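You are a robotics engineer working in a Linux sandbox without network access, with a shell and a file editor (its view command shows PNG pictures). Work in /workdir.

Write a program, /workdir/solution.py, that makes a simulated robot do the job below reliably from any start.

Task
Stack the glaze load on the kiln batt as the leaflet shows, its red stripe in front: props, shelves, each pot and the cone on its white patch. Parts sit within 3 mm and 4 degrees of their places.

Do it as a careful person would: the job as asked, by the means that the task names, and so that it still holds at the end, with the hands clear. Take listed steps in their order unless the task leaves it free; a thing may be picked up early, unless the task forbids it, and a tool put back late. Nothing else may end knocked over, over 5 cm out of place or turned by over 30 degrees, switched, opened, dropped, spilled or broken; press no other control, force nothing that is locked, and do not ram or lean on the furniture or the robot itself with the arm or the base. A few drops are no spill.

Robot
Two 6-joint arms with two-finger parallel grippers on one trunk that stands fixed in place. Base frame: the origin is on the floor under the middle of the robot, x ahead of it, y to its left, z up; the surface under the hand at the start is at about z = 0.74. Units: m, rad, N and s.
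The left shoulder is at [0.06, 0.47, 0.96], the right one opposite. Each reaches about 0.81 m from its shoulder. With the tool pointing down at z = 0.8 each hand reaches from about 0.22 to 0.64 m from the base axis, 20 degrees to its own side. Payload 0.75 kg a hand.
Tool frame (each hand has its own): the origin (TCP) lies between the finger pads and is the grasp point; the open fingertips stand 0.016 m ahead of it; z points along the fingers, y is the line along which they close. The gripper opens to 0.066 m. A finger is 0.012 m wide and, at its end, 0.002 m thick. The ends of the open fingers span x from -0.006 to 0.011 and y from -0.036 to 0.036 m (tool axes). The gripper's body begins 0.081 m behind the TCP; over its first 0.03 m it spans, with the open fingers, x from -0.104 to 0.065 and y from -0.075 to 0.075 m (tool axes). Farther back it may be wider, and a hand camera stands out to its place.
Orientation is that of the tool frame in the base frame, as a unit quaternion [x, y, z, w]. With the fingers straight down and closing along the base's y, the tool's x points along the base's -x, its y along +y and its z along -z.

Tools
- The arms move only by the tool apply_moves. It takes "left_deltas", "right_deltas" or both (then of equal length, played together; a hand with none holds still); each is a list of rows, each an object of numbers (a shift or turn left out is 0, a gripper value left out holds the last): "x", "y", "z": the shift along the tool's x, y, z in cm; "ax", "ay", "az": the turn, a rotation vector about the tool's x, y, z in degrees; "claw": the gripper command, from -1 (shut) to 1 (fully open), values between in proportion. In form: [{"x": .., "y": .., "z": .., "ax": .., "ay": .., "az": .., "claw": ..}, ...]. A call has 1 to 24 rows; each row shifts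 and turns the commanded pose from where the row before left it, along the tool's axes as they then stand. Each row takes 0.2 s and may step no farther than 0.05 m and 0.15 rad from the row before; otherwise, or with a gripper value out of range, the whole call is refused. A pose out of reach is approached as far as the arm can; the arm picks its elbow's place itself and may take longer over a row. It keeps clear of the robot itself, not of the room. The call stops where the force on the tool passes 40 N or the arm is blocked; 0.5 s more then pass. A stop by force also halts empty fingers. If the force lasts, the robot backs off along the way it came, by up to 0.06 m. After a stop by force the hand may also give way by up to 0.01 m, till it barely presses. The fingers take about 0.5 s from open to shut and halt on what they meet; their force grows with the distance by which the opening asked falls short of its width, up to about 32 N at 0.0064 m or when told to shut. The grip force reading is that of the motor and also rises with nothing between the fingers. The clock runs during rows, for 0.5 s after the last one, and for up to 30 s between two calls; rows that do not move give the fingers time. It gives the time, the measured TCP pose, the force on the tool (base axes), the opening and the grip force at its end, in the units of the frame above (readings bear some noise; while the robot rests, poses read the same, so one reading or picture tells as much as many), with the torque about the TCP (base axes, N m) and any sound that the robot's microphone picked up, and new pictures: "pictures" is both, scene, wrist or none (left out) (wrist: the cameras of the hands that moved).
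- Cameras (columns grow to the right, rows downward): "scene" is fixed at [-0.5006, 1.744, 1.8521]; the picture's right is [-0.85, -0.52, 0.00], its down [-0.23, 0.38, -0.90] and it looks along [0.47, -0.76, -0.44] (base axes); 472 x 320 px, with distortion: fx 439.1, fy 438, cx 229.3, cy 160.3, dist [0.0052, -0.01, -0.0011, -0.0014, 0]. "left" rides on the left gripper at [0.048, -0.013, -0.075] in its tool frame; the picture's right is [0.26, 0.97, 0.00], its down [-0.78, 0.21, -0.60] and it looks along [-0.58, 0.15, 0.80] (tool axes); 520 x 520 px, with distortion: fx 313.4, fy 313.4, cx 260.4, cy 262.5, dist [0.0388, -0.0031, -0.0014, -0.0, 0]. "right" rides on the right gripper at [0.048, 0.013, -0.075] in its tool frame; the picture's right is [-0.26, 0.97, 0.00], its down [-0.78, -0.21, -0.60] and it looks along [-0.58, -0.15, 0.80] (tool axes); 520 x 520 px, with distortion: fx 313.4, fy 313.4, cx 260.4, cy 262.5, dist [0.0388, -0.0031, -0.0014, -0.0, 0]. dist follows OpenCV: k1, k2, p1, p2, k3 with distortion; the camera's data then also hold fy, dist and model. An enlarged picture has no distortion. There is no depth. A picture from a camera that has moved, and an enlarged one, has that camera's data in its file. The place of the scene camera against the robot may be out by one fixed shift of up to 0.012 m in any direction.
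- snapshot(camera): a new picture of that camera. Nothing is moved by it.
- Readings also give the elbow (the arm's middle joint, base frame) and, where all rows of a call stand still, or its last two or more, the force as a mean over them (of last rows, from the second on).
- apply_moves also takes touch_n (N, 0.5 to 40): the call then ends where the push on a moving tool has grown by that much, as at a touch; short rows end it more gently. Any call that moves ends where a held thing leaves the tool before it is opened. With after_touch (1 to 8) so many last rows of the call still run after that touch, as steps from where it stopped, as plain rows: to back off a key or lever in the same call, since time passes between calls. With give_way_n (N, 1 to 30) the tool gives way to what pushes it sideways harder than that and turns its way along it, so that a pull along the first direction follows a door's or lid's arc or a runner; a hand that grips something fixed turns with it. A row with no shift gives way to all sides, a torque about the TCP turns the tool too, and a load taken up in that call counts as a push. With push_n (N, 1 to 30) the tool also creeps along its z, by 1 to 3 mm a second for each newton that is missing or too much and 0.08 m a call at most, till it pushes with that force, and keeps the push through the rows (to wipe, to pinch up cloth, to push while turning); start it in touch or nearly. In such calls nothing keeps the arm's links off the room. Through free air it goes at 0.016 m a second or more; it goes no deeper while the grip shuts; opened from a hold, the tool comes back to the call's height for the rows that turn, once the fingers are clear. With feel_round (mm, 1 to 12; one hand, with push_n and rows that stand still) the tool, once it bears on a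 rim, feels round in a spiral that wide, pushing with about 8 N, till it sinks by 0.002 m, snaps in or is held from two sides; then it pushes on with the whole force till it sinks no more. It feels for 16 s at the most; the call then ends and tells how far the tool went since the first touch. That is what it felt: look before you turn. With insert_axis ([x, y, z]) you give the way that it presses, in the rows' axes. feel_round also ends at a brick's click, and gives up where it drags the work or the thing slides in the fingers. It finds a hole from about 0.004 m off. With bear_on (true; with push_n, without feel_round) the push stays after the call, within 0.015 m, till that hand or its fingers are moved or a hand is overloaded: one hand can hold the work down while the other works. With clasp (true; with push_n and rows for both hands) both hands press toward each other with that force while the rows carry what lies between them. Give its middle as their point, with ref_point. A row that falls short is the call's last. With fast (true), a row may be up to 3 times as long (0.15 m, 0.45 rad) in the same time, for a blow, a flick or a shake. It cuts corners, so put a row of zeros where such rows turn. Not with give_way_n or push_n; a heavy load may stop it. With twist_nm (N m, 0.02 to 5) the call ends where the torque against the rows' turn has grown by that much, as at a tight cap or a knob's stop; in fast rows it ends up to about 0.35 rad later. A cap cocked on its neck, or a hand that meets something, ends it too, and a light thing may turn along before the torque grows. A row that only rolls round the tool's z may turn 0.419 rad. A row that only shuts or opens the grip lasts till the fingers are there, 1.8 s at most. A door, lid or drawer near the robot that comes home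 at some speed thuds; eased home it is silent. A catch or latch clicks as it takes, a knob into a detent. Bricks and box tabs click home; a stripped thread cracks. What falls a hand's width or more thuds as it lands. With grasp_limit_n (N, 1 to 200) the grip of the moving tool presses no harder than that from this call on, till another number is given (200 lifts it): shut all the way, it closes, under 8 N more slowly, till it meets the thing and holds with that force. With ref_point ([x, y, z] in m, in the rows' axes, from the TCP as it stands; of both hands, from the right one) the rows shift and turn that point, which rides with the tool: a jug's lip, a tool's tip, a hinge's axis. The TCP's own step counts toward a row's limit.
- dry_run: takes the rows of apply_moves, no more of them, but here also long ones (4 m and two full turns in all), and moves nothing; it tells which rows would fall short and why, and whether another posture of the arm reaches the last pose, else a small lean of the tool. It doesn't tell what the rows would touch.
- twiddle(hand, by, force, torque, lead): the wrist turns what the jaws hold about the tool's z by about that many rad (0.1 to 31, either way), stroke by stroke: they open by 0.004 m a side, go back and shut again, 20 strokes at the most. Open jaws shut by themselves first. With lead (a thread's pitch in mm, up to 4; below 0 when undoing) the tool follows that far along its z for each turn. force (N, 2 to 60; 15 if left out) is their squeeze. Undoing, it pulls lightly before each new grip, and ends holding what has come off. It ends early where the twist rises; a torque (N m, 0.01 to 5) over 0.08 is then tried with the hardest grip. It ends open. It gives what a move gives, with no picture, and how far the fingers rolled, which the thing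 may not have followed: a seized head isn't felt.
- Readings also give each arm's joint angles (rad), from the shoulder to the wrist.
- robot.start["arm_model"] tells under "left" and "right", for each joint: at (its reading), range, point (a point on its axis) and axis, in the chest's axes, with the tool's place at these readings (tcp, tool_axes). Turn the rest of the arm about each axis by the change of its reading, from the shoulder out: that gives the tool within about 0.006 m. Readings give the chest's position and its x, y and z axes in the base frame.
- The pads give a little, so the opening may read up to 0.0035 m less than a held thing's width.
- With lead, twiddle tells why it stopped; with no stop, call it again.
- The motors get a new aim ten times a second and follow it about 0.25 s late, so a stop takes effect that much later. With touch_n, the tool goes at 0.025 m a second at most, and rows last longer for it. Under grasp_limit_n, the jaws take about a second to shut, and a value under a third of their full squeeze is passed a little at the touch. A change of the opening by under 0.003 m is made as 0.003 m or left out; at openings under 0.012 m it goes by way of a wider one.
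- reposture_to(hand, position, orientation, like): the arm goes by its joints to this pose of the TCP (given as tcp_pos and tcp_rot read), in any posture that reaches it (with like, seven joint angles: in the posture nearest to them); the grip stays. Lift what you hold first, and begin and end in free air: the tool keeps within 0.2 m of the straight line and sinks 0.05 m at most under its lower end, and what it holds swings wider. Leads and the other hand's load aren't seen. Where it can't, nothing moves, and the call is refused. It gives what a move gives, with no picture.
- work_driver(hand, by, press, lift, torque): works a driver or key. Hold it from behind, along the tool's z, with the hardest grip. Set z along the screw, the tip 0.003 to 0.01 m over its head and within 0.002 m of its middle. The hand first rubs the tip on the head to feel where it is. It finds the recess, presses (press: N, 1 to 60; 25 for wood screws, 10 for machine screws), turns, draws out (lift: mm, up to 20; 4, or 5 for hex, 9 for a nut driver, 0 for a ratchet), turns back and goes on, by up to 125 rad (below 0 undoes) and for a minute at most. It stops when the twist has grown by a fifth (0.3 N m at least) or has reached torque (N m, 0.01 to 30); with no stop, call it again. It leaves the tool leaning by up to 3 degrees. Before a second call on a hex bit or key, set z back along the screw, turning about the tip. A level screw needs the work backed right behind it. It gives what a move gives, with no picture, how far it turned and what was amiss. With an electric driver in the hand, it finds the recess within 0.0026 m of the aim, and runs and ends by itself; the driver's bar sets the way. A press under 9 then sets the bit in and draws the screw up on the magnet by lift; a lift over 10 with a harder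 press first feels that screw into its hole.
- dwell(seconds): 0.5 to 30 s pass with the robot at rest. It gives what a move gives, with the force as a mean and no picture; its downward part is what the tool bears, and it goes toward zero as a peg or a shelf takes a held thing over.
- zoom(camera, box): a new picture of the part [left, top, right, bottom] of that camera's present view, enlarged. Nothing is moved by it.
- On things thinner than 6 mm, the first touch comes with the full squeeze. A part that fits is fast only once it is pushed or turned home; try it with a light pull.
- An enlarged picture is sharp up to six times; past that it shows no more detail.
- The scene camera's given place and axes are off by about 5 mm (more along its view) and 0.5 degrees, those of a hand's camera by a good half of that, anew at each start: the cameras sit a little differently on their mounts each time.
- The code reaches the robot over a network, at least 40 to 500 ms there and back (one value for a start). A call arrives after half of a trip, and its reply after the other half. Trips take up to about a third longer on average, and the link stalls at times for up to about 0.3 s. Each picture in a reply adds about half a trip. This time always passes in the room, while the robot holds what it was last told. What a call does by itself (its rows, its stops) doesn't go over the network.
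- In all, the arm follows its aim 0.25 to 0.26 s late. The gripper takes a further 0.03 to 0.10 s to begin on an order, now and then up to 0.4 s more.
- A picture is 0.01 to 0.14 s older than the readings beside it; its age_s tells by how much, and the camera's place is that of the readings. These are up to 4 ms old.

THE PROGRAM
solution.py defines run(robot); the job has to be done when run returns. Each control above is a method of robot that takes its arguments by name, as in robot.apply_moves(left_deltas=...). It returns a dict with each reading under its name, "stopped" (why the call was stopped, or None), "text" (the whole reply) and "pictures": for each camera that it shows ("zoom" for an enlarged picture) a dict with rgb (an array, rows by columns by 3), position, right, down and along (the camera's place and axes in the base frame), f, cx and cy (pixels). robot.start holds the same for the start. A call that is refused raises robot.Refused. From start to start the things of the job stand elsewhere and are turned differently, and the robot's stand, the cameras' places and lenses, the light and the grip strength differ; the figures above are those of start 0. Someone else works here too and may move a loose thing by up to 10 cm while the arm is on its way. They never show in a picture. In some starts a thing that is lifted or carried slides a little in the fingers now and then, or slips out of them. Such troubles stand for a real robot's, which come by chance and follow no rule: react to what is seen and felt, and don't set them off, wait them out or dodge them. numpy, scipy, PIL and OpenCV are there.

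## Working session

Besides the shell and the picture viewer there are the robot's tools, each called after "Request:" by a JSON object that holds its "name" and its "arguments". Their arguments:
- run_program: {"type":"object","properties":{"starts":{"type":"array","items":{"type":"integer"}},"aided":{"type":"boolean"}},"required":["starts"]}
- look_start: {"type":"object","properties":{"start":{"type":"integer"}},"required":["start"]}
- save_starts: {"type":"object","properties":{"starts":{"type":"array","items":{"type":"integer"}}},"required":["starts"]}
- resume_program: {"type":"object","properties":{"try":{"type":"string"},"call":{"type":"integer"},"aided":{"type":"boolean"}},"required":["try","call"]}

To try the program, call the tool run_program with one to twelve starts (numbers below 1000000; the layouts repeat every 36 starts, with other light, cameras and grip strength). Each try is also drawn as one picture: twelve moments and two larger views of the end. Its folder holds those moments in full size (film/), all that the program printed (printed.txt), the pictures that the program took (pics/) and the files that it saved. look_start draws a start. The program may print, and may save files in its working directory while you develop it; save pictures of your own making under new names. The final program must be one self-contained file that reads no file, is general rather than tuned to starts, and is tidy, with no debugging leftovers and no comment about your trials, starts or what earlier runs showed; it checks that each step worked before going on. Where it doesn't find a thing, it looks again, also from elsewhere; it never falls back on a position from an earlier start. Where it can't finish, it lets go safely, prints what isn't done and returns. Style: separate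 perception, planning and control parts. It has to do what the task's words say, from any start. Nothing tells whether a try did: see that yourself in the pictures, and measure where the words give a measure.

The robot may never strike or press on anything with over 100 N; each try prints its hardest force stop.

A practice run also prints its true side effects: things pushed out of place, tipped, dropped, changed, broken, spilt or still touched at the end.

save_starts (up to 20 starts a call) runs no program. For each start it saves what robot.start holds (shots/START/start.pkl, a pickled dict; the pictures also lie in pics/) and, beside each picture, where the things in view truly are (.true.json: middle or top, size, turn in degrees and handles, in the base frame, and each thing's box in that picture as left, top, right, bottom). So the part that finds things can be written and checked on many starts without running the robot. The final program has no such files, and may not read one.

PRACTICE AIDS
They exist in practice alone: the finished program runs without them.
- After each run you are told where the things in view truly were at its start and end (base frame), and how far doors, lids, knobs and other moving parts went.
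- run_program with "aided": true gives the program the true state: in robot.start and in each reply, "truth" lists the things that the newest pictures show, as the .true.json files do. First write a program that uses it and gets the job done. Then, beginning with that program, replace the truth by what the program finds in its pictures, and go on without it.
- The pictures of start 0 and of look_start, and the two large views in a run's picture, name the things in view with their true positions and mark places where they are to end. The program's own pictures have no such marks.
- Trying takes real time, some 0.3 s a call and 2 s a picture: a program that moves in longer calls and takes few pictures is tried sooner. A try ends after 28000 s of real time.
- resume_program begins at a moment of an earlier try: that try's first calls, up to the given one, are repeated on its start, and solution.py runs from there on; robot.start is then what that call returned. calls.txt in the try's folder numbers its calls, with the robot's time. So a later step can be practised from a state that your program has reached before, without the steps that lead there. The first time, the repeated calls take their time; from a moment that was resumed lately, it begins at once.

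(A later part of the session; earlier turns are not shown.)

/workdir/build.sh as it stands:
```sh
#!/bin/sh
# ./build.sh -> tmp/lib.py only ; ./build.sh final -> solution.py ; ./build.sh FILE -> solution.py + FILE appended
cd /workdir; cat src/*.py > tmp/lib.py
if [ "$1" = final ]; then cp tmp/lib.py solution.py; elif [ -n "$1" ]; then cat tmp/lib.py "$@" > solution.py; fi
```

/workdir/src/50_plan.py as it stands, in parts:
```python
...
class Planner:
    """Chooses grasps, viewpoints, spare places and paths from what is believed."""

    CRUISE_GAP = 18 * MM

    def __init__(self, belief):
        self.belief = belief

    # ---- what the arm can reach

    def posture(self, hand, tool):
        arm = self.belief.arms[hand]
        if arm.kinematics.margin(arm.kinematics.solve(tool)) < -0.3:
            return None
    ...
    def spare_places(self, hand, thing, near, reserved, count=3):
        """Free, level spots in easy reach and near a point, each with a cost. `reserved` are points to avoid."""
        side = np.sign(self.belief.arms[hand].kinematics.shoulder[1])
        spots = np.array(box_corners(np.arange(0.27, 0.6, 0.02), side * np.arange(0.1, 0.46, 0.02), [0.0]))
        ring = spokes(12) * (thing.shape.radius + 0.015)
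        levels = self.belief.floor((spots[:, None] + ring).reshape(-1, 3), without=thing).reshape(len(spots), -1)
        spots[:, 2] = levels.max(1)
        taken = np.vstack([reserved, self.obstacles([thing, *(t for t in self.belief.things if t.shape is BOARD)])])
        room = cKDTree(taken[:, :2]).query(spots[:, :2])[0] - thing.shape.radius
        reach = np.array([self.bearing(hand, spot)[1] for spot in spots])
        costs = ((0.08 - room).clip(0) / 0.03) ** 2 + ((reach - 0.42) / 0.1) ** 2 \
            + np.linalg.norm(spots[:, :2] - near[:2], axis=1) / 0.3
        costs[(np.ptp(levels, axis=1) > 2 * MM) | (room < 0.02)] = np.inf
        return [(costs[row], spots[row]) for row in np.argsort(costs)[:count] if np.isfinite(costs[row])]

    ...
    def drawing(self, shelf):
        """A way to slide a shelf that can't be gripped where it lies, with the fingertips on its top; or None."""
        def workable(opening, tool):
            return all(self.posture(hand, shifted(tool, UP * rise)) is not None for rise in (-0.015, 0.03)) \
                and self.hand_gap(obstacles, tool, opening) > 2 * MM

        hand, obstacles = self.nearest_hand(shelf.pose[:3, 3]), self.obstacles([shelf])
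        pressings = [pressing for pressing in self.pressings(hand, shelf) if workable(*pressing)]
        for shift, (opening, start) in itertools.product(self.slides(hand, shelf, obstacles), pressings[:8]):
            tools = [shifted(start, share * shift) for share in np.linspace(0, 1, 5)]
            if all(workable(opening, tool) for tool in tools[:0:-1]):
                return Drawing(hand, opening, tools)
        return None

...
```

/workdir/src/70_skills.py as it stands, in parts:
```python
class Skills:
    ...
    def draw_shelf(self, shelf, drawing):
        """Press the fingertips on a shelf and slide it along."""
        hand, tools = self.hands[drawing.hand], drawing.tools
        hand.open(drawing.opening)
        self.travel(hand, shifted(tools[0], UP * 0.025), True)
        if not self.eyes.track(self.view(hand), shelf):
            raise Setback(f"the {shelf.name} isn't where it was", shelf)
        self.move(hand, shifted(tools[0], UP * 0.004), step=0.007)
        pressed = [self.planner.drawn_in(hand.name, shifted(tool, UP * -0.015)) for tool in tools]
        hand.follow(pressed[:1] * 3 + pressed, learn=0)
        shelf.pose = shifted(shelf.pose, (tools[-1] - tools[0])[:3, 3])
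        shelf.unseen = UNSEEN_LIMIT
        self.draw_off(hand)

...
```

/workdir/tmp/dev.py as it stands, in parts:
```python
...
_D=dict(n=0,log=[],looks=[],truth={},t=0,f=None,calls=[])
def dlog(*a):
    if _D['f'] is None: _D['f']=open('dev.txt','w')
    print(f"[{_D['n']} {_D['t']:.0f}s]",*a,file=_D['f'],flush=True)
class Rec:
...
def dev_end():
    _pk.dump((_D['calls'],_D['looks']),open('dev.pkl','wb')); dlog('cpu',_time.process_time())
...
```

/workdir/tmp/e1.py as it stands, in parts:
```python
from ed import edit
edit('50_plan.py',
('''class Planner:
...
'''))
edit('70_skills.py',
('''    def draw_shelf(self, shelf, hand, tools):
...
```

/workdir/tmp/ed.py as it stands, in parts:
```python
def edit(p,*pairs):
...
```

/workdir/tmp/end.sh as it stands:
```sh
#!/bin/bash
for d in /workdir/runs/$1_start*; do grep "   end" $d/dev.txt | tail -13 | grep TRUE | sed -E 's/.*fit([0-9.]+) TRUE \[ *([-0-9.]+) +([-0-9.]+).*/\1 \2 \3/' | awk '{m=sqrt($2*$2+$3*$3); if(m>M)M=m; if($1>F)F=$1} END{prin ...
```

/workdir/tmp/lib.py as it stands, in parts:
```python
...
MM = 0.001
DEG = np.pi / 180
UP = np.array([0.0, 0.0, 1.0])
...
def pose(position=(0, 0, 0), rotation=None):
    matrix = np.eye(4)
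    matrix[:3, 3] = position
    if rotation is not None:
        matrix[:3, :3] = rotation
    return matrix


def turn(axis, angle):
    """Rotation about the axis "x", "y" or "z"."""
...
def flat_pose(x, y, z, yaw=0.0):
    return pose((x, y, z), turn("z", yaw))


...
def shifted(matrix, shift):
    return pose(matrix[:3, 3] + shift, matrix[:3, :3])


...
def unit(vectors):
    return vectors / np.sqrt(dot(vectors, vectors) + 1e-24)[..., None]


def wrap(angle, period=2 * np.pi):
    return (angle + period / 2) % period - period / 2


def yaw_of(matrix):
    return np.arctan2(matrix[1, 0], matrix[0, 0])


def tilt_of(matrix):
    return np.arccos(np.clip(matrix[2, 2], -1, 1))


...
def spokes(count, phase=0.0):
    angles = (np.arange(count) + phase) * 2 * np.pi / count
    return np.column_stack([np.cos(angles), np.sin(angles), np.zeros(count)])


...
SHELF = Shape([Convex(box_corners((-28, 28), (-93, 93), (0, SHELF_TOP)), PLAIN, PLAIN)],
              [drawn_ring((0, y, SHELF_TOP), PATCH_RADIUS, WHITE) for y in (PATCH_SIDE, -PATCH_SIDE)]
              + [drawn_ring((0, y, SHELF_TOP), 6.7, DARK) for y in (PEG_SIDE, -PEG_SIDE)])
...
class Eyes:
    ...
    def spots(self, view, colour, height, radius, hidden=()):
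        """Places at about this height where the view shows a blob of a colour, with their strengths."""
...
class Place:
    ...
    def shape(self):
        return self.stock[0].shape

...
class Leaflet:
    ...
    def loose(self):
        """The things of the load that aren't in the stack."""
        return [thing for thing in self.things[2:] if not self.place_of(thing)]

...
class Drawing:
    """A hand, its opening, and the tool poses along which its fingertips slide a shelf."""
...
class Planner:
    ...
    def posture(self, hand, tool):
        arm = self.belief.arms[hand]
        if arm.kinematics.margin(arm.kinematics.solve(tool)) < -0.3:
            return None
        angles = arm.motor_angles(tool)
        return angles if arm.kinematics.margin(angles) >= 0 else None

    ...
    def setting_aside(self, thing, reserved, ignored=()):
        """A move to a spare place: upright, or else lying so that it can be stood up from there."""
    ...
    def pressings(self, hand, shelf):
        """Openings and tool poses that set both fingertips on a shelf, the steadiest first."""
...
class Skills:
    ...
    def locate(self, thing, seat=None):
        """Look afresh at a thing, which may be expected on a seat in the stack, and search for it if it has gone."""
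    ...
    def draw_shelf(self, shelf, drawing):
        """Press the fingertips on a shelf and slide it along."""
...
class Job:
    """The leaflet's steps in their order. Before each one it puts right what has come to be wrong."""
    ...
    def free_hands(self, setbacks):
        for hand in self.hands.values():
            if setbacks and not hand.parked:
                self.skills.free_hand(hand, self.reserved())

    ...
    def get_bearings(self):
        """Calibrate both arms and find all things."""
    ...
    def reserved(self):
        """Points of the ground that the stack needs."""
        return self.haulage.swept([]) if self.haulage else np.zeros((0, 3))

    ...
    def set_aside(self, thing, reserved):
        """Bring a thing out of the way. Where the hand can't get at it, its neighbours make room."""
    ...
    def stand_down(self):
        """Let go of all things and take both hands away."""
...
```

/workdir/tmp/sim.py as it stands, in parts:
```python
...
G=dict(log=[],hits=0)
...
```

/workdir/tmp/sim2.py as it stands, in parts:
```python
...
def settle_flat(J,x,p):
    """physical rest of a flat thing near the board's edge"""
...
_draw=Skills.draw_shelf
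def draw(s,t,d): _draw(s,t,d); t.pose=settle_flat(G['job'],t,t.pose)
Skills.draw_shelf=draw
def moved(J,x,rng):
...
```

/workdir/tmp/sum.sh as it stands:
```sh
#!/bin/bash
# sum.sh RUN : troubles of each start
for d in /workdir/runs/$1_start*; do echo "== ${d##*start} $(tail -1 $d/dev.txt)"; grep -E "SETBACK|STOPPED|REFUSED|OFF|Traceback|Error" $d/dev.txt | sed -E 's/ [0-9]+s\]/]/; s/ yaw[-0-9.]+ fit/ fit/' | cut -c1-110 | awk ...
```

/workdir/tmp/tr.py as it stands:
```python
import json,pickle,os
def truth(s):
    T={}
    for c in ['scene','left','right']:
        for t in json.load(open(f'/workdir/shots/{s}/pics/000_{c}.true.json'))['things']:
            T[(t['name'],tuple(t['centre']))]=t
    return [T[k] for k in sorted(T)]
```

Request:
{"name": "run_program", "arguments": {"starts": [324], "aided": true}}

```text
start 324: the program ran to its end; ended at 1286 s after 549 calls; force stops 0; side effects: none; picture: runs/021_start324/film.png
truly, at the start (base frame, m): kiln batt with a red stripe middle [0.505, 0.05, 0.763], turned -90.0 degrees; kiln prop middle [0.474, 0.403, 0.784], turned -72.0 degrees; kiln prop middle [0.455, 0.32, 0.784], turned -90.0 degrees; kiln prop middle [0.473, 0.258, 0.784], turned 67.0 degrees; kiln prop middle [0.455, 0.2, 0.784], turned -90.0 degrees; half shelf middle [0.641, 0.293, 0.757], turned -113.0 degrees; half shelf middle [0.535, 0.29, 0.757], turned -90.0 degrees; pink tea cup middle [0.379, -0.116, 0.762], turned -4.0 degrees; green tea cup middle [0.462, -0.149, 0.774], turned -7.0 degrees; blue bud vase middle [0.403, -0.345, 0.775], turned -77.0 degrees; yellow bud vase middle [0.475, -0.365, 0.775], turned -119.0 degrees; purple ink pot middle [0.547, -0.11, 0.769], turned -90.0 degrees;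 ink pot lid middle [0.692, -0.177, 0.765], turned -148.0 degrees; witness cone middle [0.46, -0.275, 0.781], turned -90.0 degrees; ware board middle [0.575, 0.05, 0.746], turned -90.0 degrees
truly, at the end (base frame, m): kiln batt with a red stripe middle [0.312, 0.001, 0.751], turned -90.0 degrees; kiln prop middle [0.279, -0.073, 0.786], turned -139.0 degrees; kiln prop middle [0.277, 0.075, 0.786], turned -116.0 degrees; kiln prop middle [0.346, -0.072, 0.786], turned 24.0 degrees; kiln prop middle [0.346, 0.076, 0.786], turned -115.0 degrees; half shelf middle [0.279, 0.0, 0.815], turned -89.0 degrees; half shelf middle [0.347, 0.002, 0.815], turned -90.0 degrees; pink tea cup middle [0.345, 0.002, 0.776], turned -36.0 degrees; green tea cup middle [0.277, 0.002, 0.776], turned -12.0 degrees; blue bud vase middle [0.346, 0.033, 0.855], turned -44.0 degrees; yellow bud vase middle [0.346, -0.029, 0.855], turned -42.0 degrees; purple ink pot middle [0.278, 0.031, 0.837], turned -99.0 degrees; ink pot lid middle [0.278, 0.032, 0.86], turned -145.0 degrees; witness cone middle [0.278, -0.03, 0.849], turned -89.0 degrees
The load is stacked.
```

```bash
cd /workdir; tmp/sum.sh 021; tmp/end.sh 021; grep -A2 -B3 DRAW runs/021_start324/dev.txt | cut -c1-150
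```

```text
== 324 [549 1286s] cpu 97.387176453
[439] OFF ink pot [ 1. -1.  1.] tilt0.4 fit0.46 TRUE [ 0. -1. -0.] T0 Y-5
0.50/1.4 
[334 765s] SITS half shelf [ 1.6 -1.1  0.3] tilt0.1 yaw179.7 fit0.65 TRUE [-0.  1.  0.] T0 Y0
[336 775s] located 0.00 half shelf [639 299 758] tilt0 yaw158 err[-1.6  5.9  0.9] T0 Y-23
[336 775s] ASIDE half shelf
[336 775s] DRAW left [-140.    0.    0.] lean14 open66
[340 785s] AGAIN half shelf 3
[342 793s] located 0.00 half shelf [515 294 757] tilt1 yaw156 err[-1.7  5.   0.5] T0 Y-24
```

```bash
cd /workdir; cat > tmp/main_draw.py <<'EOF'
def _shove(job,shelf,target):
    P=job.planner
    for _ in range(4):
        job.skills.locate(shelf)
        d=(target-shelf.pose)[:3,3]*(1,1,0); a=wrap(yaw_of(target)-yaw_of(shelf.pose),np.pi)
        if np.linalg.norm(d)<.008 and abs(a)<.15 or tilt_of(shelf.pose)>3*DEG: return
        a=np.clip(a,-.6,.6); c=shelf.pose[:3,3]
        for opening,start in P.pressings('left',shelf):
            M=[pose(c+s*d,turn('z',s*a))@pose(-c) for s in np.linspace(0,1,7)]
            tools=[m@start for m in M]
            if all(P.posture('left',shifted(t,UP*r)) is not None for t in tools for r in(-.015,.03)): break
        else: dlog('no shove'); return
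        before=shelf.pose; job.skills.draw_shelf(shelf,Drawing('left',opening,tools)); shelf.pose=M[-1]@before
def run(robot):
    try:
        job=Job(Rec(robot)); job.get_bearings(); b=job.leaflet.board.pose[:3,3]
        shelf=max((t for t in job.leaflet.things if t.shape is SHELF),key=lambda t:t.pose[0,3])
        x,y=shelf.pose[:2,3]; k=int(round(robot.start['left_tcp_pos'][0]*1e4))
        mode=MODES[min(MODES,key=lambda m:np.hypot(m[0]-x,m[1]-y))]
        target=flat_pose(*mode[:2],.752,mode[2]*DEG); dlog('TARGET',mode)
        _shove(job,shelf,target); dlog('=== displaced'); sb=[]
        for _ in range(6):
            try:
                job.free_hands(sb); job.skills.locate(shelf)
                took=job.planner.setting_aside(shelf,job.reserved()).hand
                job.set_aside(shelf,job.reserved())
                if took: job.skills.locate(shelf); dlog('=== FETCHED'); break
            except Setback as e: sb.append(e)
        job.stand_down()
    except Exception: dlog(_tb.format_exc()); print('CRASH')
    dev_end()
EOF
cd tmp; python3 - <<'EOF'
from tr import truth
import numpy as np
for s in range(36):
    T=truth(s); b=[t for t in T if 'board' in t['name']]; S=[t for t in T if 'shelf' in t['name']]
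    if b and S:
        f=max(S,key=lambda t:t['centre'][0])
        if f['centre'][0]>.6: print(s,np.round(b[0]['centre'][:2],3),[(tuple(np.round(t['centre'][:2],3).tolist()),t['yaw']+90) for t in S])
EOF
```

```text
0 [0.575 0.05 ] [((0.535, 0.29), 0.0), ((0.641, 0.293), -23.0)]
1 [0.625 0.15 ] [((0.585, 0.39), 0.0), ((0.675, 0.39), 0.0)]
2 [ 0.625 -0.05 ] [((0.585, 0.19), 0.0), ((0.709, 0.192), -21.0)]
3 [0.625 0.05 ] [((0.585, 0.29), 0.0), ((0.675, 0.29), 0.0)]
4 [ 0.575 -0.05 ] [((0.535, 0.19), 0.0), ((0.625, 0.19), 0.0)]
7 [0.575 0.15 ] [((0.535, 0.39), 0.0), ((0.625, 0.39), 0.0)]
8 [0.575 0.05 ] [((0.535, 0.29), 0.0), ((0.625, 0.29), 0.0)]
9 [0.58  0.154] [((0.539, 0.394), 0.0), ((0.684, 0.399), 188.0)]
10 [ 0.575 -0.05 ] [((0.535, 0.19), 0.0), ((0.625, 0.19), 0.0)]
12 [ 0.575 -0.05 ] [((0.535, 0.19), 0.0), ((0.625, 0.19), 0.0)]
13 [0.625 0.1  ] [((0.585, 0.34), 0.0), ((0.689, 0.345), -9.0)]
17 [0.525 0.05 ] [((0.485, 0.29), 0.0), ((0.613, 0.286), 219.0)]
18 [0.575 0.   ] [((0.535, 0.24), 0.0), ((0.625, 0.24), 0.0)]
22 [ 0.575 -0.05 ] [((0.535, 0.19), 0.0), ((0.625, 0.19), 0.0)]
23 [0.525 0.   ] [((0.485, 0.24), 0.0), ((0.637, 0.245), 19.0)]
25 [0.575 0.   ] [((0.535, 0.24), 0.0), ((0.625, 0.24), 0.0)]
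26 [ 0.577 -0.005] [((0.539, 0.236), -1.0), ((0.629, 0.235), -1.0)]
27 [0.625 0.05 ] [((0.585, 0.29), 0.0), ((0.675, 0.29), 0.0)]
28 [0.575 0.1  ] [((0.535, 0.34), 0.0), ((0.625, 0.34), 0.0)]
29 [0.525 0.1  ] [((0.485, 0.34), 0.0), ((0.615, 0.343), 23.0)]
31 [0.625 0.15 ] [((0.585, 0.39), 0.0), ((0.675, 0.39), 0.0)]
32 [0.525 0.   ] [((0.485, 0.24), 0.0), ((0.626, 0.234), -21.0)]
34 [ 0.575 -0.05 ] [((0.535, 0.19), 0.0), ((0.625, 0.19), 0.0)]
```

```bash
cd /workdir; cat >> tmp/main_draw.py <<'EOF'
MODES={(.641,.293):(.664,.343,-23),(.625,.39):(.66,.495,5),(.625,.285):(.63,.46,0),(.684,.399):(.69,.42,65)}
EOF
./build.sh tmp/dev.py tmp/main_draw.py
```

```text
(no output)
```

Request:
{"name": "run_program", "arguments": {"starts": [0,7,8,9], "aided": true}}

```text
start 0: the program ran to its end; ended at 258 s after 70 calls; force stops 0; side effects: none; picture: runs/022_start0/film.png
truly, at the start (base frame, m): kiln batt with a red stripe middle [0.505, 0.05, 0.763], turned -90.0 degrees; kiln prop middle [0.474, 0.403, 0.784], turned -72.0 degrees; kiln prop middle [0.455, 0.32, 0.784], turned -90.0 degrees; kiln prop middle [0.473, 0.258, 0.784], turned 67.0 degrees; kiln prop middle [0.455, 0.2, 0.784], turned -90.0 degrees; half shelf middle [0.641, 0.293, 0.757], turned -113.0 degrees; half shelf middle [0.535, 0.29, 0.757], turned -90.0 degrees; pink tea cup middle [0.379, -0.116, 0.762], turned -4.0 degrees; green tea cup middle [0.462, -0.149, 0.774], turned -7.0 degrees; blue bud vase middle [0.403, -0.345, 0.775], turned -77.0 degrees; purple ink pot middle [0.547, -0.11, 0.769], turned -90.0 degrees; ink pot lid middle [0.692, -0.177, 0.765], turned -148.0 degrees; witness cone middle [0.46, -0.275, 0.781], turned -90.0 degrees; ware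 board middle [0.575, 0.05, 0.746], turned -90.0 degrees
truly, at the end (base frame, m): kiln batt with a red stripe middle [0.505, 0.05, 0.763], turned -90.0 degrees; kiln prop middle [0.474, 0.403, 0.784], turned -72.0 degrees; kiln prop middle [0.455, 0.32, 0.784], turned -90.0 degrees; kiln prop middle [0.473, 0.258, 0.784], turned 67.0 degrees; kiln prop middle [0.455, 0.2, 0.784], turned -90.0 degrees; half shelf middle [0.659, 0.323, 0.757], turned -117.0 degrees; half shelf middle [0.535, 0.29, 0.757], turned -90.0 degrees; pink tea cup middle [0.379, -0.116, 0.762], turned -4.0 degrees; green tea cup middle [0.462, -0.149, 0.774], turned -7.0 degrees; blue bud vase middle [0.403, -0.345, 0.775], turned -77.0 degrees; yellow bud vase middle [0.475, -0.365, 0.775], turned -119.0 degrees; purple ink pot middle [0.547, -0.11, 0.769], turned -90.0 degrees; witness cone middle [0.46, -0.275, 0.781], turned -90.0 degrees

start 7: the program ran to its end; ended at 228 s after 69 calls; force stops 0; side effects: none; picture: runs/022_start7/film.png
truly, at the start (base frame, m): kiln batt with a red stripe middle [0.505, 0.15, 0.763], turned -90.0 degrees; kiln prop middle [0.455, 0.48, 0.784], turned -90.0 degrees; kiln prop middle [0.473, 0.407, 0.784], turned -133.0 degrees; kiln prop middle [0.455, 0.36, 0.784], turned -90.0 degrees; kiln prop middle [0.47, 0.307, 0.784], turned 134.0 degrees; half shelf middle [0.625, 0.39, 0.757], turned -90.0 degrees; half shelf middle [0.535, 0.39, 0.757], turned -90.0 degrees; pink tea cup middle [0.426, -0.072, 0.774], turned 0.0 degrees; green tea cup middle [0.356, 0.007, 0.762], turned -107.0 degrees; blue bud vase middle [0.541, -0.217, 0.787], turned 99.0 degrees; yellow bud vase middle [0.375, -0.188, 0.775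], turned 132.0 degrees; purple ink pot middle [0.528, -0.009, 0.769], turned -116.0 degrees; ink pot lid middle [0.545, -0.095, 0.765], turned -90.0 degrees; witness cone middle [0.46, -0.175, 0.781], turned -90.0 degrees; ware board middle [0.575, 0.15, 0.746], turned -90.0 degrees
truly, at the end (base frame, m): kiln batt with a red stripe middle [0.505, 0.15, 0.763], turned -90.0 degrees; kiln prop middle [0.455, 0.48, 0.784], turned -90.0 degrees; kiln prop middle [0.473, 0.407, 0.784], turned -133.0 degrees; kiln prop middle [0.455, 0.36, 0.784], turned -90.0 degrees; kiln prop middle [0.47, 0.307, 0.784], turned 134.0 degrees; half shelf middle [0.626, 0.441, 0.757], turned -86.0 degrees; half shelf middle [0.535, 0.39, 0.757], turned -90.0 degrees; pink tea cup middle [0.426, -0.072, 0.774], turned 0.0 degrees; green tea cup middle [0.356, 0.007, 0.762], turned -107.0 degrees; blue bud vase middle [0.541, -0.217, 0.787], turned 99.0 degrees; yellow bud vase middle [0.375, -0.188, 0.775], turned 132.0 degrees; purple ink pot middle [0.528, -0.009, 0.769], turned -116.0 degrees

start 8: the program ran to its end; ended at 262 s after 80 calls; force stops 0; side effects: none; picture: runs/022_start8/film.png
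truly, at the start (base frame, m): kiln batt with a red stripe middle [0.505, 0.05, 0.763], turned -90.0 degrees; kiln prop middle [0.462, 0.451, 0.772], turned 105.0 degrees; kiln prop middle [0.452, 0.33, 0.784], turned 58.0 degrees; kiln prop middle [0.455, 0.26, 0.784], turned -90.0 degrees; kiln prop middle [0.465, 0.201, 0.784], turned -45.0 degrees; half shelf middle [0.625, 0.29, 0.757], turned -90.0 degrees; half shelf middle [0.535, 0.29, 0.757], turned -90.0 degrees; pink tea cup middle [0.389, 0.058, 0.762], turned 31.0 degrees; green tea cup middle [0.369, -0.083, 0.764], turned 77.0 degrees; blue bud vase middle [0.361, -0.251, 0.775], turned 45.0 degrees; yellow bud vase middle [0.548, -0.414, 0.761], turned 151.0 degrees; purple ink pot middle [0.547, -0.11, 0.769], turned -90.0 degrees; ink pot lid middle [0.704, -0.195, 0.765], turned 24.0 degrees; witness cone middle [0.449, -0.321, 0.781], turned -44.0 degrees; ware board middle [0.575, 0.05, 0.746], turned -90.0 degrees
truly, at the end (base frame, m): kiln batt with a red stripe middle [0.505, 0.05, 0.763], turned -90.0 degrees; kiln prop middle [0.351, 0.197, 0.772], turned 60.0 degrees; kiln prop middle [0.452, 0.33, 0.784], turned 58.0 degrees; kiln prop middle [0.455, 0.26, 0.784], turned -90.0 degrees; kiln prop middle [0.465, 0.201, 0.784], turned -45.0 degrees; half shelf middle [0.529, 0.572, 0.745], turned -100.0 degrees; half shelf middle [0.535, 0.29, 0.757], turned -90.0 degrees; pink tea cup middle [0.389, 0.058, 0.762], turned 31.0 degrees; green tea cup middle [0.369, -0.083, 0.764], turned 77.0 degrees; blue bud vase middle [0.361, -0.251, 0.775], turned 45.0 degrees; yellow bud vase middle [0.548, -0.414, 0.761], turned 151.0 degrees; purple ink pot middle [0.628, -0.095, 0.769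], turned -89.0 degrees; ink pot lid middle [0.704, -0.195, 0.765], turned 24.0 degrees; witness cone middle [0.449, -0.321, 0.781], turned -44.0 degrees

start 9: the program ran to its end; ended at 260 s after 73 calls; force stops 0; side effects: none; picture: runs/022_start9/film.png
truly, at the start (base frame, m): kiln batt with a red stripe middle [0.51, 0.154, 0.763], turned -90.0 degrees; kiln prop middle [0.447, 0.57, 0.754], turned -175.0 degrees; kiln prop middle [0.459, 0.424, 0.784], turned -90.0 degrees; kiln prop middle [0.459, 0.364, 0.784], turned -90.0 degrees; kiln prop middle [0.459, 0.304, 0.784], turned -90.0 degrees; half shelf middle [0.684, 0.399, 0.757], turned 98.0 degrees; half shelf middle [0.539, 0.394, 0.757], turned -90.0 degrees; pink tea cup middle [0.362, -0.006, 0.762], turned 68.0 degrees; green tea cup middle [0.373, 0.083, 0.762], turned -67.0 degrees; blue bud vase middle [0.507, -0.205, 0.787], turned 16.0 degrees; yellow bud vase middle [0.577, -0.251, 0.775], turned -159.0 degrees; purple ink pot middle [0.552, -0.006, 0.769], turned -90.0 degrees; ink pot lid middle [0.55, -0.091, 0.765], turned -90.0 degrees; witness cone middle [0.471, -0.271, 0.769], turned 168.0 degrees; ware board middle [0.58, 0.154, 0.746], turned -90.0 degrees
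truly, at the end (base frame, m): kiln batt with a red stripe middle [0.51, 0.154, 0.763], turned -90.0 degrees; kiln prop middle [0.447, 0.57, 0.754], turned -175.0 degrees; kiln prop middle [0.459, 0.424, 0.784], turned -90.0 degrees; kiln prop middle [0.459, 0.364, 0.784], turned -90.0 degrees; kiln prop middle [0.459, 0.304, 0.784], turned -90.0 degrees; half shelf middle [0.65, 0.427, 0.757], turned 114.0 degrees; half shelf middle [0.539, 0.394, 0.757], turned -90.0 degrees; pink tea cup middle [0.362, -0.006, 0.762], turned 68.0 degrees; green tea cup middle [0.373, 0.083, 0.762], turned -67.0 degrees; blue bud vase middle [0.507, -0.205, 0.787], turned 16.0 degrees; yellow bud vase middle [0.577, -0.251, 0.775], turned -159.0 degrees; purple ink pot middle [0.552, -0.006, 0.769], turned -90.0 degrees; ink pot lid middle [0.55, -0.091, 0.765], turned -90.0 degrees; witness cone middle [0.471, -0.271, 0.769], turned 168.0 degrees
```

```bash
cd /workdir; for s in 0 7 8 9; do echo == $s; sed -n '/TARGET/,$p' runs/022_start$s/dev.txt | grep -v "ASIDE" | cut -c1-130; done
```

```text
== 0
[29 123s] TARGET (0.664, 0.343, -23)
[31 134s] located 0.00 half shelf [640 298 758] tilt0 yaw158 err[-0.9  4.5  0.6] T0 Y-23
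[31 134s] DRAW left [23.9 45.5  0. ] lean14 open66
[37 150s] located 0.00 half shelf [665 319 758] tilt0 yaw-22 err[-0.4  4.7  0.8] T0 Y-22
[37 150s] DRAW left [-0.5 24.4  0. ] lean14 open66
[43 167s] located 0.00 half shelf [669 320 758] tilt0 yaw-21 err[-0.8  4.5  0.8] T0 Y-21
[43 167s] DRAW left [-5.2 23.6  0. ] lean14 open66
[49 183s] located 0.00 half shelf [669 323 758] tilt0 yaw-20 err[-0.5  5.4  0.6] T0 Y-21
[49 183s] DRAW left [-4.4 19.8  0. ] lean14 open66
[53 193s] === displaced
[55 200s] located 0.00 half shelf [666 326 758] tilt0 yaw-21 err[-0.9  4.6  0.6] T0 Y-21
[55 200s] DRAW left [-18.5   7.7   0. ] lean14 open66
[61 216s] located 0.00 half shelf [658 328 757] tilt0 yaw-27 err[-0.9  4.9  0.5] T0 Y-27
[61 216s] SETBACK the half shelf can't be taken where it is
[63 225s] located 0.00 half shelf [658 328 757] tilt0 yaw-27 err[-0.9  4.9  0.5] T0 Y-27
[63 225s] SETBACK the half shelf can't be taken where it is
[65 235s] located 0.00 half shelf [658 328 757] tilt0 yaw-27 err[-0.9  5.1  0.5] T0 Y-27
[65 235s] SETBACK the half shelf can't be taken where it is
[67 244s] located 0.00 half shelf [658 328 757] tilt0 yaw-27 err[-0.9  5.   0.4] T0 Y-27
[67 244s] SETBACK the half shelf can't be taken where it is
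[69 253s] located 0.00 half shelf [658 328 757] tilt0 yaw-27 err[-1.   4.9  0.4] T0 Y-27
[69 253s] SETBACK the half shelf can't be taken where it is
[70 258s] cpu 40.982187139
== 7
[23 64s] TARGET (0.66, 0.495, 5)
[26 101s] located 0.00 half shelf [623 393 757] tilt0 yaw-180 err[-1.8  3.3  0.5] T0 Y0
[26 101s] DRAW left [ 36.9 101.4   0. ] lean14 open66
[32 117s] located 0.00 half shelf [666 472 758] tilt0 yaw-2 err[-2.5  4.2  0.6] T0 Y-2
[32 117s] DRAW left [-6.4 22.4  0. ] lean14 open66
[38 132s] located 0.00 half shelf [667 478 757] tilt0 yaw-1 err[-2.2  3.9  0.4] T0 Y-1
[38 132s] DRAW left [-6.8 16.7  0. ] lean14 open66
[44 148s] located 0.00 half shelf [665 481 757] tilt0 yaw0 err[-2.   4.   0.5] T0 Y0
[44 148s] DRAW left [-4.9 13.7  0. ] lean14 open66
[48 157s] === displaced
[50 164s] located 0.00 half shelf [669 484 757] tilt0 yaw1 err[-2.4  3.3  0.5] T0 Y1
[50 164s] DRAW left [-49.5 -49.5   0. ] lean14 open66
[56 180s] located 0.00 half shelf [628 446 757] tilt0 yaw-179 err[-1.9  3.5  0.3] T0 Y1
[56 180s] DRAW left [-14.1 -14.1   0. ] lean14 open66
[62 197s] located 0.00 half shelf [624 444 757] tilt0 yaw5 err[-1.8  3.1  0.4] T0 Y4
[62 197s] SETBACK the half shelf can't be taken where it is
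[64 206s] located 0.00 half shelf [624 444 757] tilt0 yaw5 err[-2.2  3.1  0.2] T0 Y4
[64 206s] SETBACK the half shelf can't be taken where it is
[66 215s] located 0.00 half shelf [624 444 757] tilt0 yaw5 err[-2.1  3.1  0.2] T0 Y4
[66 215s] SETBACK the half shelf can't be taken where it is
[68 224s] located 0.00 half shelf [624 444 757] tilt0 yaw5 err[-2.1  3.2  0.2] T0 Y4
[68 224s] SETBACK the half shelf can't be taken where it is
[69 228s] cpu 36.009046718
== 8
[28 108s] TARGET (0.63, 0.46, 0)
[31 129s] located 0.00 half shelf [625 294 756] tilt1 yaw-180 err[-0.5  3.6 -1.1] T0 Y0
[31 129s] DRAW left [  5.5 166.4   0. ] lean14 open66
[37 144s] located 0.92 half shelf [635 449 754] tilt6 yaw0 err[-1.4  3.9 -1.3] T6 Y0
[37 144s] === displaced
[39 154s] located 0.90 half shelf [634 449 754] tilt6 yaw0 err[-1.6  3.9 -1.4] T6 Y0
[39 154s] DRAW left [-99.  99.   0.] lean14 open66
[45 171s] located 0.00 half shelf [558 536 744] tilt1 yaw171 err[-1.5  3.7 -1.1] T0 Y-9
[45 171s] DRAW left [-49.5  49.5   0. ] lean14 open66
[51 188s] located 0.00 half shelf [528 576 744] tilt1 yaw170 err[-1.4  4.  -0.9] T0 Y-10
[51 188s] reach left lean0 w28 prop [461 455 771] tilt0 yaw0 err[-0.7  3.5 -0.6] T0 Y-165
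[56 198s]   at grasp [0.9 0.  0.7] share 0.67 open 43.9
[57 200s]   shut 26.5 22.7
[67 216s]   touch [ 0.6 -1.   1.1] [-1.1, 1.1, 6.3]
[69 218s]   open moved [0.3 0.1 0.2]
[73 228s] located 0.61 prop [351 199 772] tilt0 yaw9 err[ 0.   2.5 -0.1] T0 Y150
[73 228s] SETBACK the half shelf can't be taken where it is
[75 239s] located 0.00 half shelf [527 576 744] tilt0 yaw170 err[-1.8  3.5 -1. ] T0 Y-10
[75 239s] SETBACK the half shelf can't be taken where it is
[77 248s] located 0.00 half shelf [527 576 744] tilt0 yaw170 err[-2.   3.8 -0.9] T0 Y-10
[77 248s] SETBACK the half shelf can't be taken where it is
[79 258s] located 0.00 half shelf [527 576 744] tilt0 yaw170 err[-2.   3.7 -1. ] T0 Y-10
[79 258s] SETBACK the half shelf can't be taken where it is
[80 262s] cpu 36.458629975
== 9
[28 114s] TARGET (0.69, 0.42, 65)
[30 125s] located 0.00 half shelf [689 396 758] tilt0 yaw-172 err[ 4.7 -3.2  0.5] T0 Y-172
[30 125s] DRAW left [ 2.5 21.7  0. ] lean17 open66
[36 143s] located 0.00 half shelf [688 399 757] tilt0 yaw-170 err[ 4.4 -3.6  0.3] T0 Y-169
[36 143s] DRAW left [ 2.9 18.2  0. ] lean17 open66
[42 160s] located 0.00 half shelf [686 402 757] tilt0 yaw-169 err[ 4.2 -3.2  0.3] T0 Y-169
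[42 160s] DRAW left [ 5.1 15.8  0. ] lean17 open66
[48 178s] located 0.00 half shelf [686 403 757] tilt0 yaw-169 err[ 4.  -3.5  0.3] T0 Y-169
[48 178s] DRAW left [ 5.3 15.1  0. ] lean17 open66
[52 187s] === displaced
[54 196s] located 0.00 half shelf [685 404 757] tilt0 yaw-170 err[ 4.2 -3.3  0.3] T0 Y-169
[54 196s] DRAW left [-40.   0.   0.] lean14 open66
[60 211s] located 0.00 half shelf [661 405 757] tilt0 yaw25 err[ 4.3 -2.4  0.2] T0 Y-155
[60 211s] DRAW left [-15.3  37.    0. ] lean14 open66
[66 227s] located 0.00 half shelf [654 424 757] tilt0 yaw24 err[ 3.9 -3.   0.1] T0 Y-156
[66 227s] SETBACK the half shelf can't be taken where it is
[68 237s] located 0.00 half shelf [654 424 757] tilt0 yaw24 err[ 4.1 -3.   0.3] T0 Y-156
[68 237s] SETBACK the half shelf can't be taken where it is
[70 246s] located 0.00 half shelf [654 424 757] tilt0 yaw24 err[ 3.8 -2.9  0.1] T0 Y-156
[70 246s] SETBACK the half shelf can't be taken where it is
[72 255s] located 0.00 half shelf [654 424 757] tilt0 yaw24 err[ 4.  -2.9  0.2] T0 Y-156
[72 255s] SETBACK the half shelf can't be taken where it is
[73 260s] cpu 43.816144189
```

```bash
cd /workdir/tmp; cat > e2.py <<'EOF'
from ed import edit
edit('50_plan.py',
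('''        ring = spokes(12) * (thing.shape.radius + 0.015)
''','''        radius, sides = (0.04, (-0.065, -0.02, 0.02, 0.065)) if thing.shape is SHELF else (thing.shape.radius, (0,))
        spine = np.outer(sides, (0, 1, 0))
        ring = (spine[:, None] + spokes(12) * (radius + 0.015)).reshape(-1, 3)
'''),
('''        room = cKDTree(taken[:, :2]).query(spots[:, :2])[0] - thing.shape.radius
''','''        room = cKDTree(taken[:, :2]).query((spots[:, None] + spine)[..., :2])[0].min(1) - radius
'''),
('''    CRUISE_GAP = 18 * MM
''','''    CRUISE_GAP = 18 * MM
    DRAG_LEAD = 15 * MM  # The soft arm trails its command by this much while it slides a shelf.
'''),
('''            tools = [shifted(start, share * shift) for share in np.linspace(0, 1, 5)]
''','''            tools = [shifted(start, share * (shift + unit(shift) * self.DRAG_LEAD)) for share in np.linspace(0, 1, 6)]
'''))
edit('70_skills.py',
('''        shelf.pose = shifted(shelf.pose, (tools[-1] - tools[0])[:3, 3])
''','''        shelf.pose = shifted(shelf.pose, (hand.tool - tools[0])[:3, 3] * (1, 1, 0))
'''))
edit('/workdir/tmp/sim2.py',("def draw(s,t,d): _draw(s,t,d); t.pose=settle_flat(G['job'],t,t.pose)",
"def draw(s,t,d):\n    h=G['hits']; _draw(s,t,d); G['hits']=h; t.pose=settle_flat(G['job'],t,shifted(t.pose,-.015*unit((d.tools[-1]-d.tools[0])[:3,3])))"))
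EOF
python3 e2.py; cd ..; ./build.sh; awk 'length>120' src/*.py; cd tmp; (timeout 550 python3 sim2.py shelf 0 0 5 > o1.txt 2>&1 &  timeout 550 python3 sim2.py shelf 1.0 10 15 > o2.txt 2>&1; wait); cat o1.txt o2.txt
cat > main_draw.py <<'EOF'
def _shove(job,shelf,target):
    P=job.planner
    for _ in range(3):
        job.skills.locate(shelf)
        d=(target-shelf.pose)[:3,3]*(1,1,0); a=wrap(yaw_of(target)-yaw_of(shelf.pose),np.pi)
        if np.linalg.norm(d)<.012 and abs(a)<.2 or tilt_of(shelf.pose)>3*DEG: return
        a=np.clip(1.2*a,-.8,.8); c=shelf.pose[:3,3]; d=d+.018*unit(d)*(np.linalg.norm(d)>.008)
        for opening,start in P.pressings('left',shelf):
            M=[pose(c+s*d,turn('z',s*a))@pose(-c) for s in np.linspace(0,1,7)]
            tools=[m@start for m in M]
            if all(P.posture('left',shifted(t,UP*r)) is not None for t in tools for r in(-.015,.03)): break
        else: dlog('no shove'); return
        before=shelf.pose; job.skills.draw_shelf(shelf,Drawing('left',opening,tools)); shelf.pose=M[-1]@before
MODES={(.641,.293):(.664,.348,-23),(.625,.39):(.66,.495,5),(.625,.285):(.63,.455,0),(.684,.399):(.69,.42,70)}
_adv=Job.advance
def _advance(job):
    n=sum(bool(p.thing) for p in job.places)
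    if n==7 and not _D.get('shoved'):
        _D['shoved']=1; shelf=[t for t in job.leaflet.loose() if t.shape is SHELF][0]; x,y=shelf.pose[:2,3]
        mode=MODES[min(MODES,key=lambda m:np.hypot(m[0]-x,m[1]-y))]; dlog('TARGET',mode)
        _shove(job,shelf,flat_pose(*mode[:2],.752,mode[2]*DEG)); dlog('=== displaced')
    return True if n==8 else _adv(job)
Job.advance=_advance; Job.MOST_SETBACKS=8
EOF
cd ..; ./build.sh tmp/dev.py tmp/main_draw.py
```

```text
2 0 FAIL STUCK half shelf [773. 233. 757.] tilt0 head0 | half shelf [773. 233. 757.] yaw-21 tilt0 board[625. -50.] takes,draws(0, 0) setbacks0 hits0
170 [1.25 0.26 0.95] [3.   2.   2.27]
12 14 FAIL the left hand can't reach there | half shelf [715. 166. 757.] yaw30 tilt0 board[575. -50.] takes,draws(1, 1) setbacks6 hits0
170 [1.21 0.25 0.9 ] [2.   2.   2.64]
```

```bash
cd /workdir; cut -c1-220 tmp/simlog/m12_14.txt | head -9; sed -n 110,173p src/00_head.py
```

```text
start
reach left half shelf [535. 190. 752.] tilt0 lean0 56
aside half shelf
draw half shelf [715. 166. 752.]
SETBACK the left hand can't reach there [('draw', 16), ('f', 50), ('draw_shelf', 2402), ('draw_off', 2368), ('move', 2123)]
SETBACK the left hand can't reach there [('one2', 62), ('free_hands', 2467), ('free_hand', 2422), ('draw_off', 2368), ('move', 2123)]
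SETBACK the left hand can't reach there [('one2', 62), ('free_hands', 2467), ('free_hand', 2422), ('draw_off', 2368), ('move', 2123)]
SETBACK the left hand can't reach there [('one2', 62), ('free_hands', 2467), ('free_hand', 2422), ('draw_off', 2368), ('move', 2123)]
SETBACK the left hand can't reach there [('one2', 62), ('free_hands', 2467), ('free_hand', 2422), ('draw_off', 2368), ('move', 2123)]
    HIGH = np.array([1.3, 1.20, 2.70, 1.9, 2.12, 2.85])

    def __init__(self, model, chest):
        joints = [0, 1, 3, 4, 5, 6]
        points, axes = np.array(model["point"])[joints], np.array(model["axis"])[joints]
        mirror = np.sign(axes[0, 2])
        self.signs = np.array([mirror, 1, 1, mirror, 1, mirror])
        self.joints = joints
        self.shoulder = points[1] + chest
        upper = points[2] - points[1]
        self.upper = np.linalg.norm(upper)
        self.crank = np.arccos(upper[2] / self.upper) - model["at"][1]
        self.fore = np.linalg.norm(points[4] - points[2])
        self.hand = np.linalg.norm(np.array(model["tcp"]) - points[4])

    def frames(self, angles):
        """The tool's pose, with a point on each joint's axis and the axes themselves."""
        base = turn("z", angles[0])
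        elbow = self.shoulder + base @ turn("y", angles[1] + self.crank)[:, 2] * self.upper
        fore = base @ turn("y", angles[1] + angles[2])
        wrist = elbow + fore[:, 2] * self.fore
        rolled = fore @ turn("z", angles[3])
        tool = rolled @ turn("y", angles[4]) @ turn("z", angles[5])
        points = np.array([self.shoulder, self.shoulder, elbow, wrist, wrist, wrist])
        axes = np.array([UP, base[:, 1], base[:, 1], fore[:, 2], rolled[:, 1], tool[:, 2]])
        return pose(wrist + tool[:, 2] * self.hand, tool), points, axes

    def forward(self, angles):
        return self.frames(angles)[0]

    def jacobian(self, angles, point=None):
        """Shift of a point on the tool and turn of the tool (base axes) for each joint."""
        tool, points, axes = self.frames(angles)
        point = tool[:3, 3] if point is None else point
        return np.vstack([np.cross(axes, point - points).T, axes.T])

    def solve(self, tool):
        """Joint angles with the elbow up, or None where the wrist can't get there."""
        wrist = tool[:3, 3] - tool[:3, 2] * self.hand - self.shoulder
        span = np.linalg.norm(wrist)
        cosine = (span ** 2 - self.upper ** 2 - self.fore ** 2) / (2 * self.upper * self.fore)
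        if abs(cosine) > 1:
            return None
        bend = np.arccos(cosine)
        rise = np.arctan2(self.fore * np.sin(bend), self.upper + self.fore * cosine)
        base = np.arctan2(wrist[1], wrist[0])
        shoulder = np.arccos(wrist[2] / span) - rise - self.crank
        elbow = bend + self.crank
        rest = (turn("z", base) @ turn("y", shoulder + elbow)).T @ tool[:3, :3]
        return np.array([base, shoulder, elbow, np.arctan2(rest[1, 2], rest[0, 2]),
                         np.arccos(np.clip(rest[2, 2], -1, 1)),
                         np.arctan2(rest[2, 1], -rest[2, 0])])

    def margin(self, angles):
        """How far the joints stay from their limits; below zero the posture is no good."""
        return -1.0 if angles is None else min((angles - self.LOW).min(), (self.HIGH - angles).min())

    def read(self, reply, hand):
        """Motor angles from a reply, sharpened by the finer reading of the tool's place."""
        angles = np.array(reply[f"{hand}_joint angles"])[self.joints] * self.signs
        jacobian = self.jacobian(angles)[:3] / (0.1 * MM)
        miss = (reply[f"{hand}_tcp_pos"] - self.forward(angles)[:3, 3]) / (0.1 * MM)
        return angles + np.linalg.solve(jacobian.T @ jacobian + np.eye(6) / 0.0006 ** 2,
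                                        jacobian.T @ miss)
```

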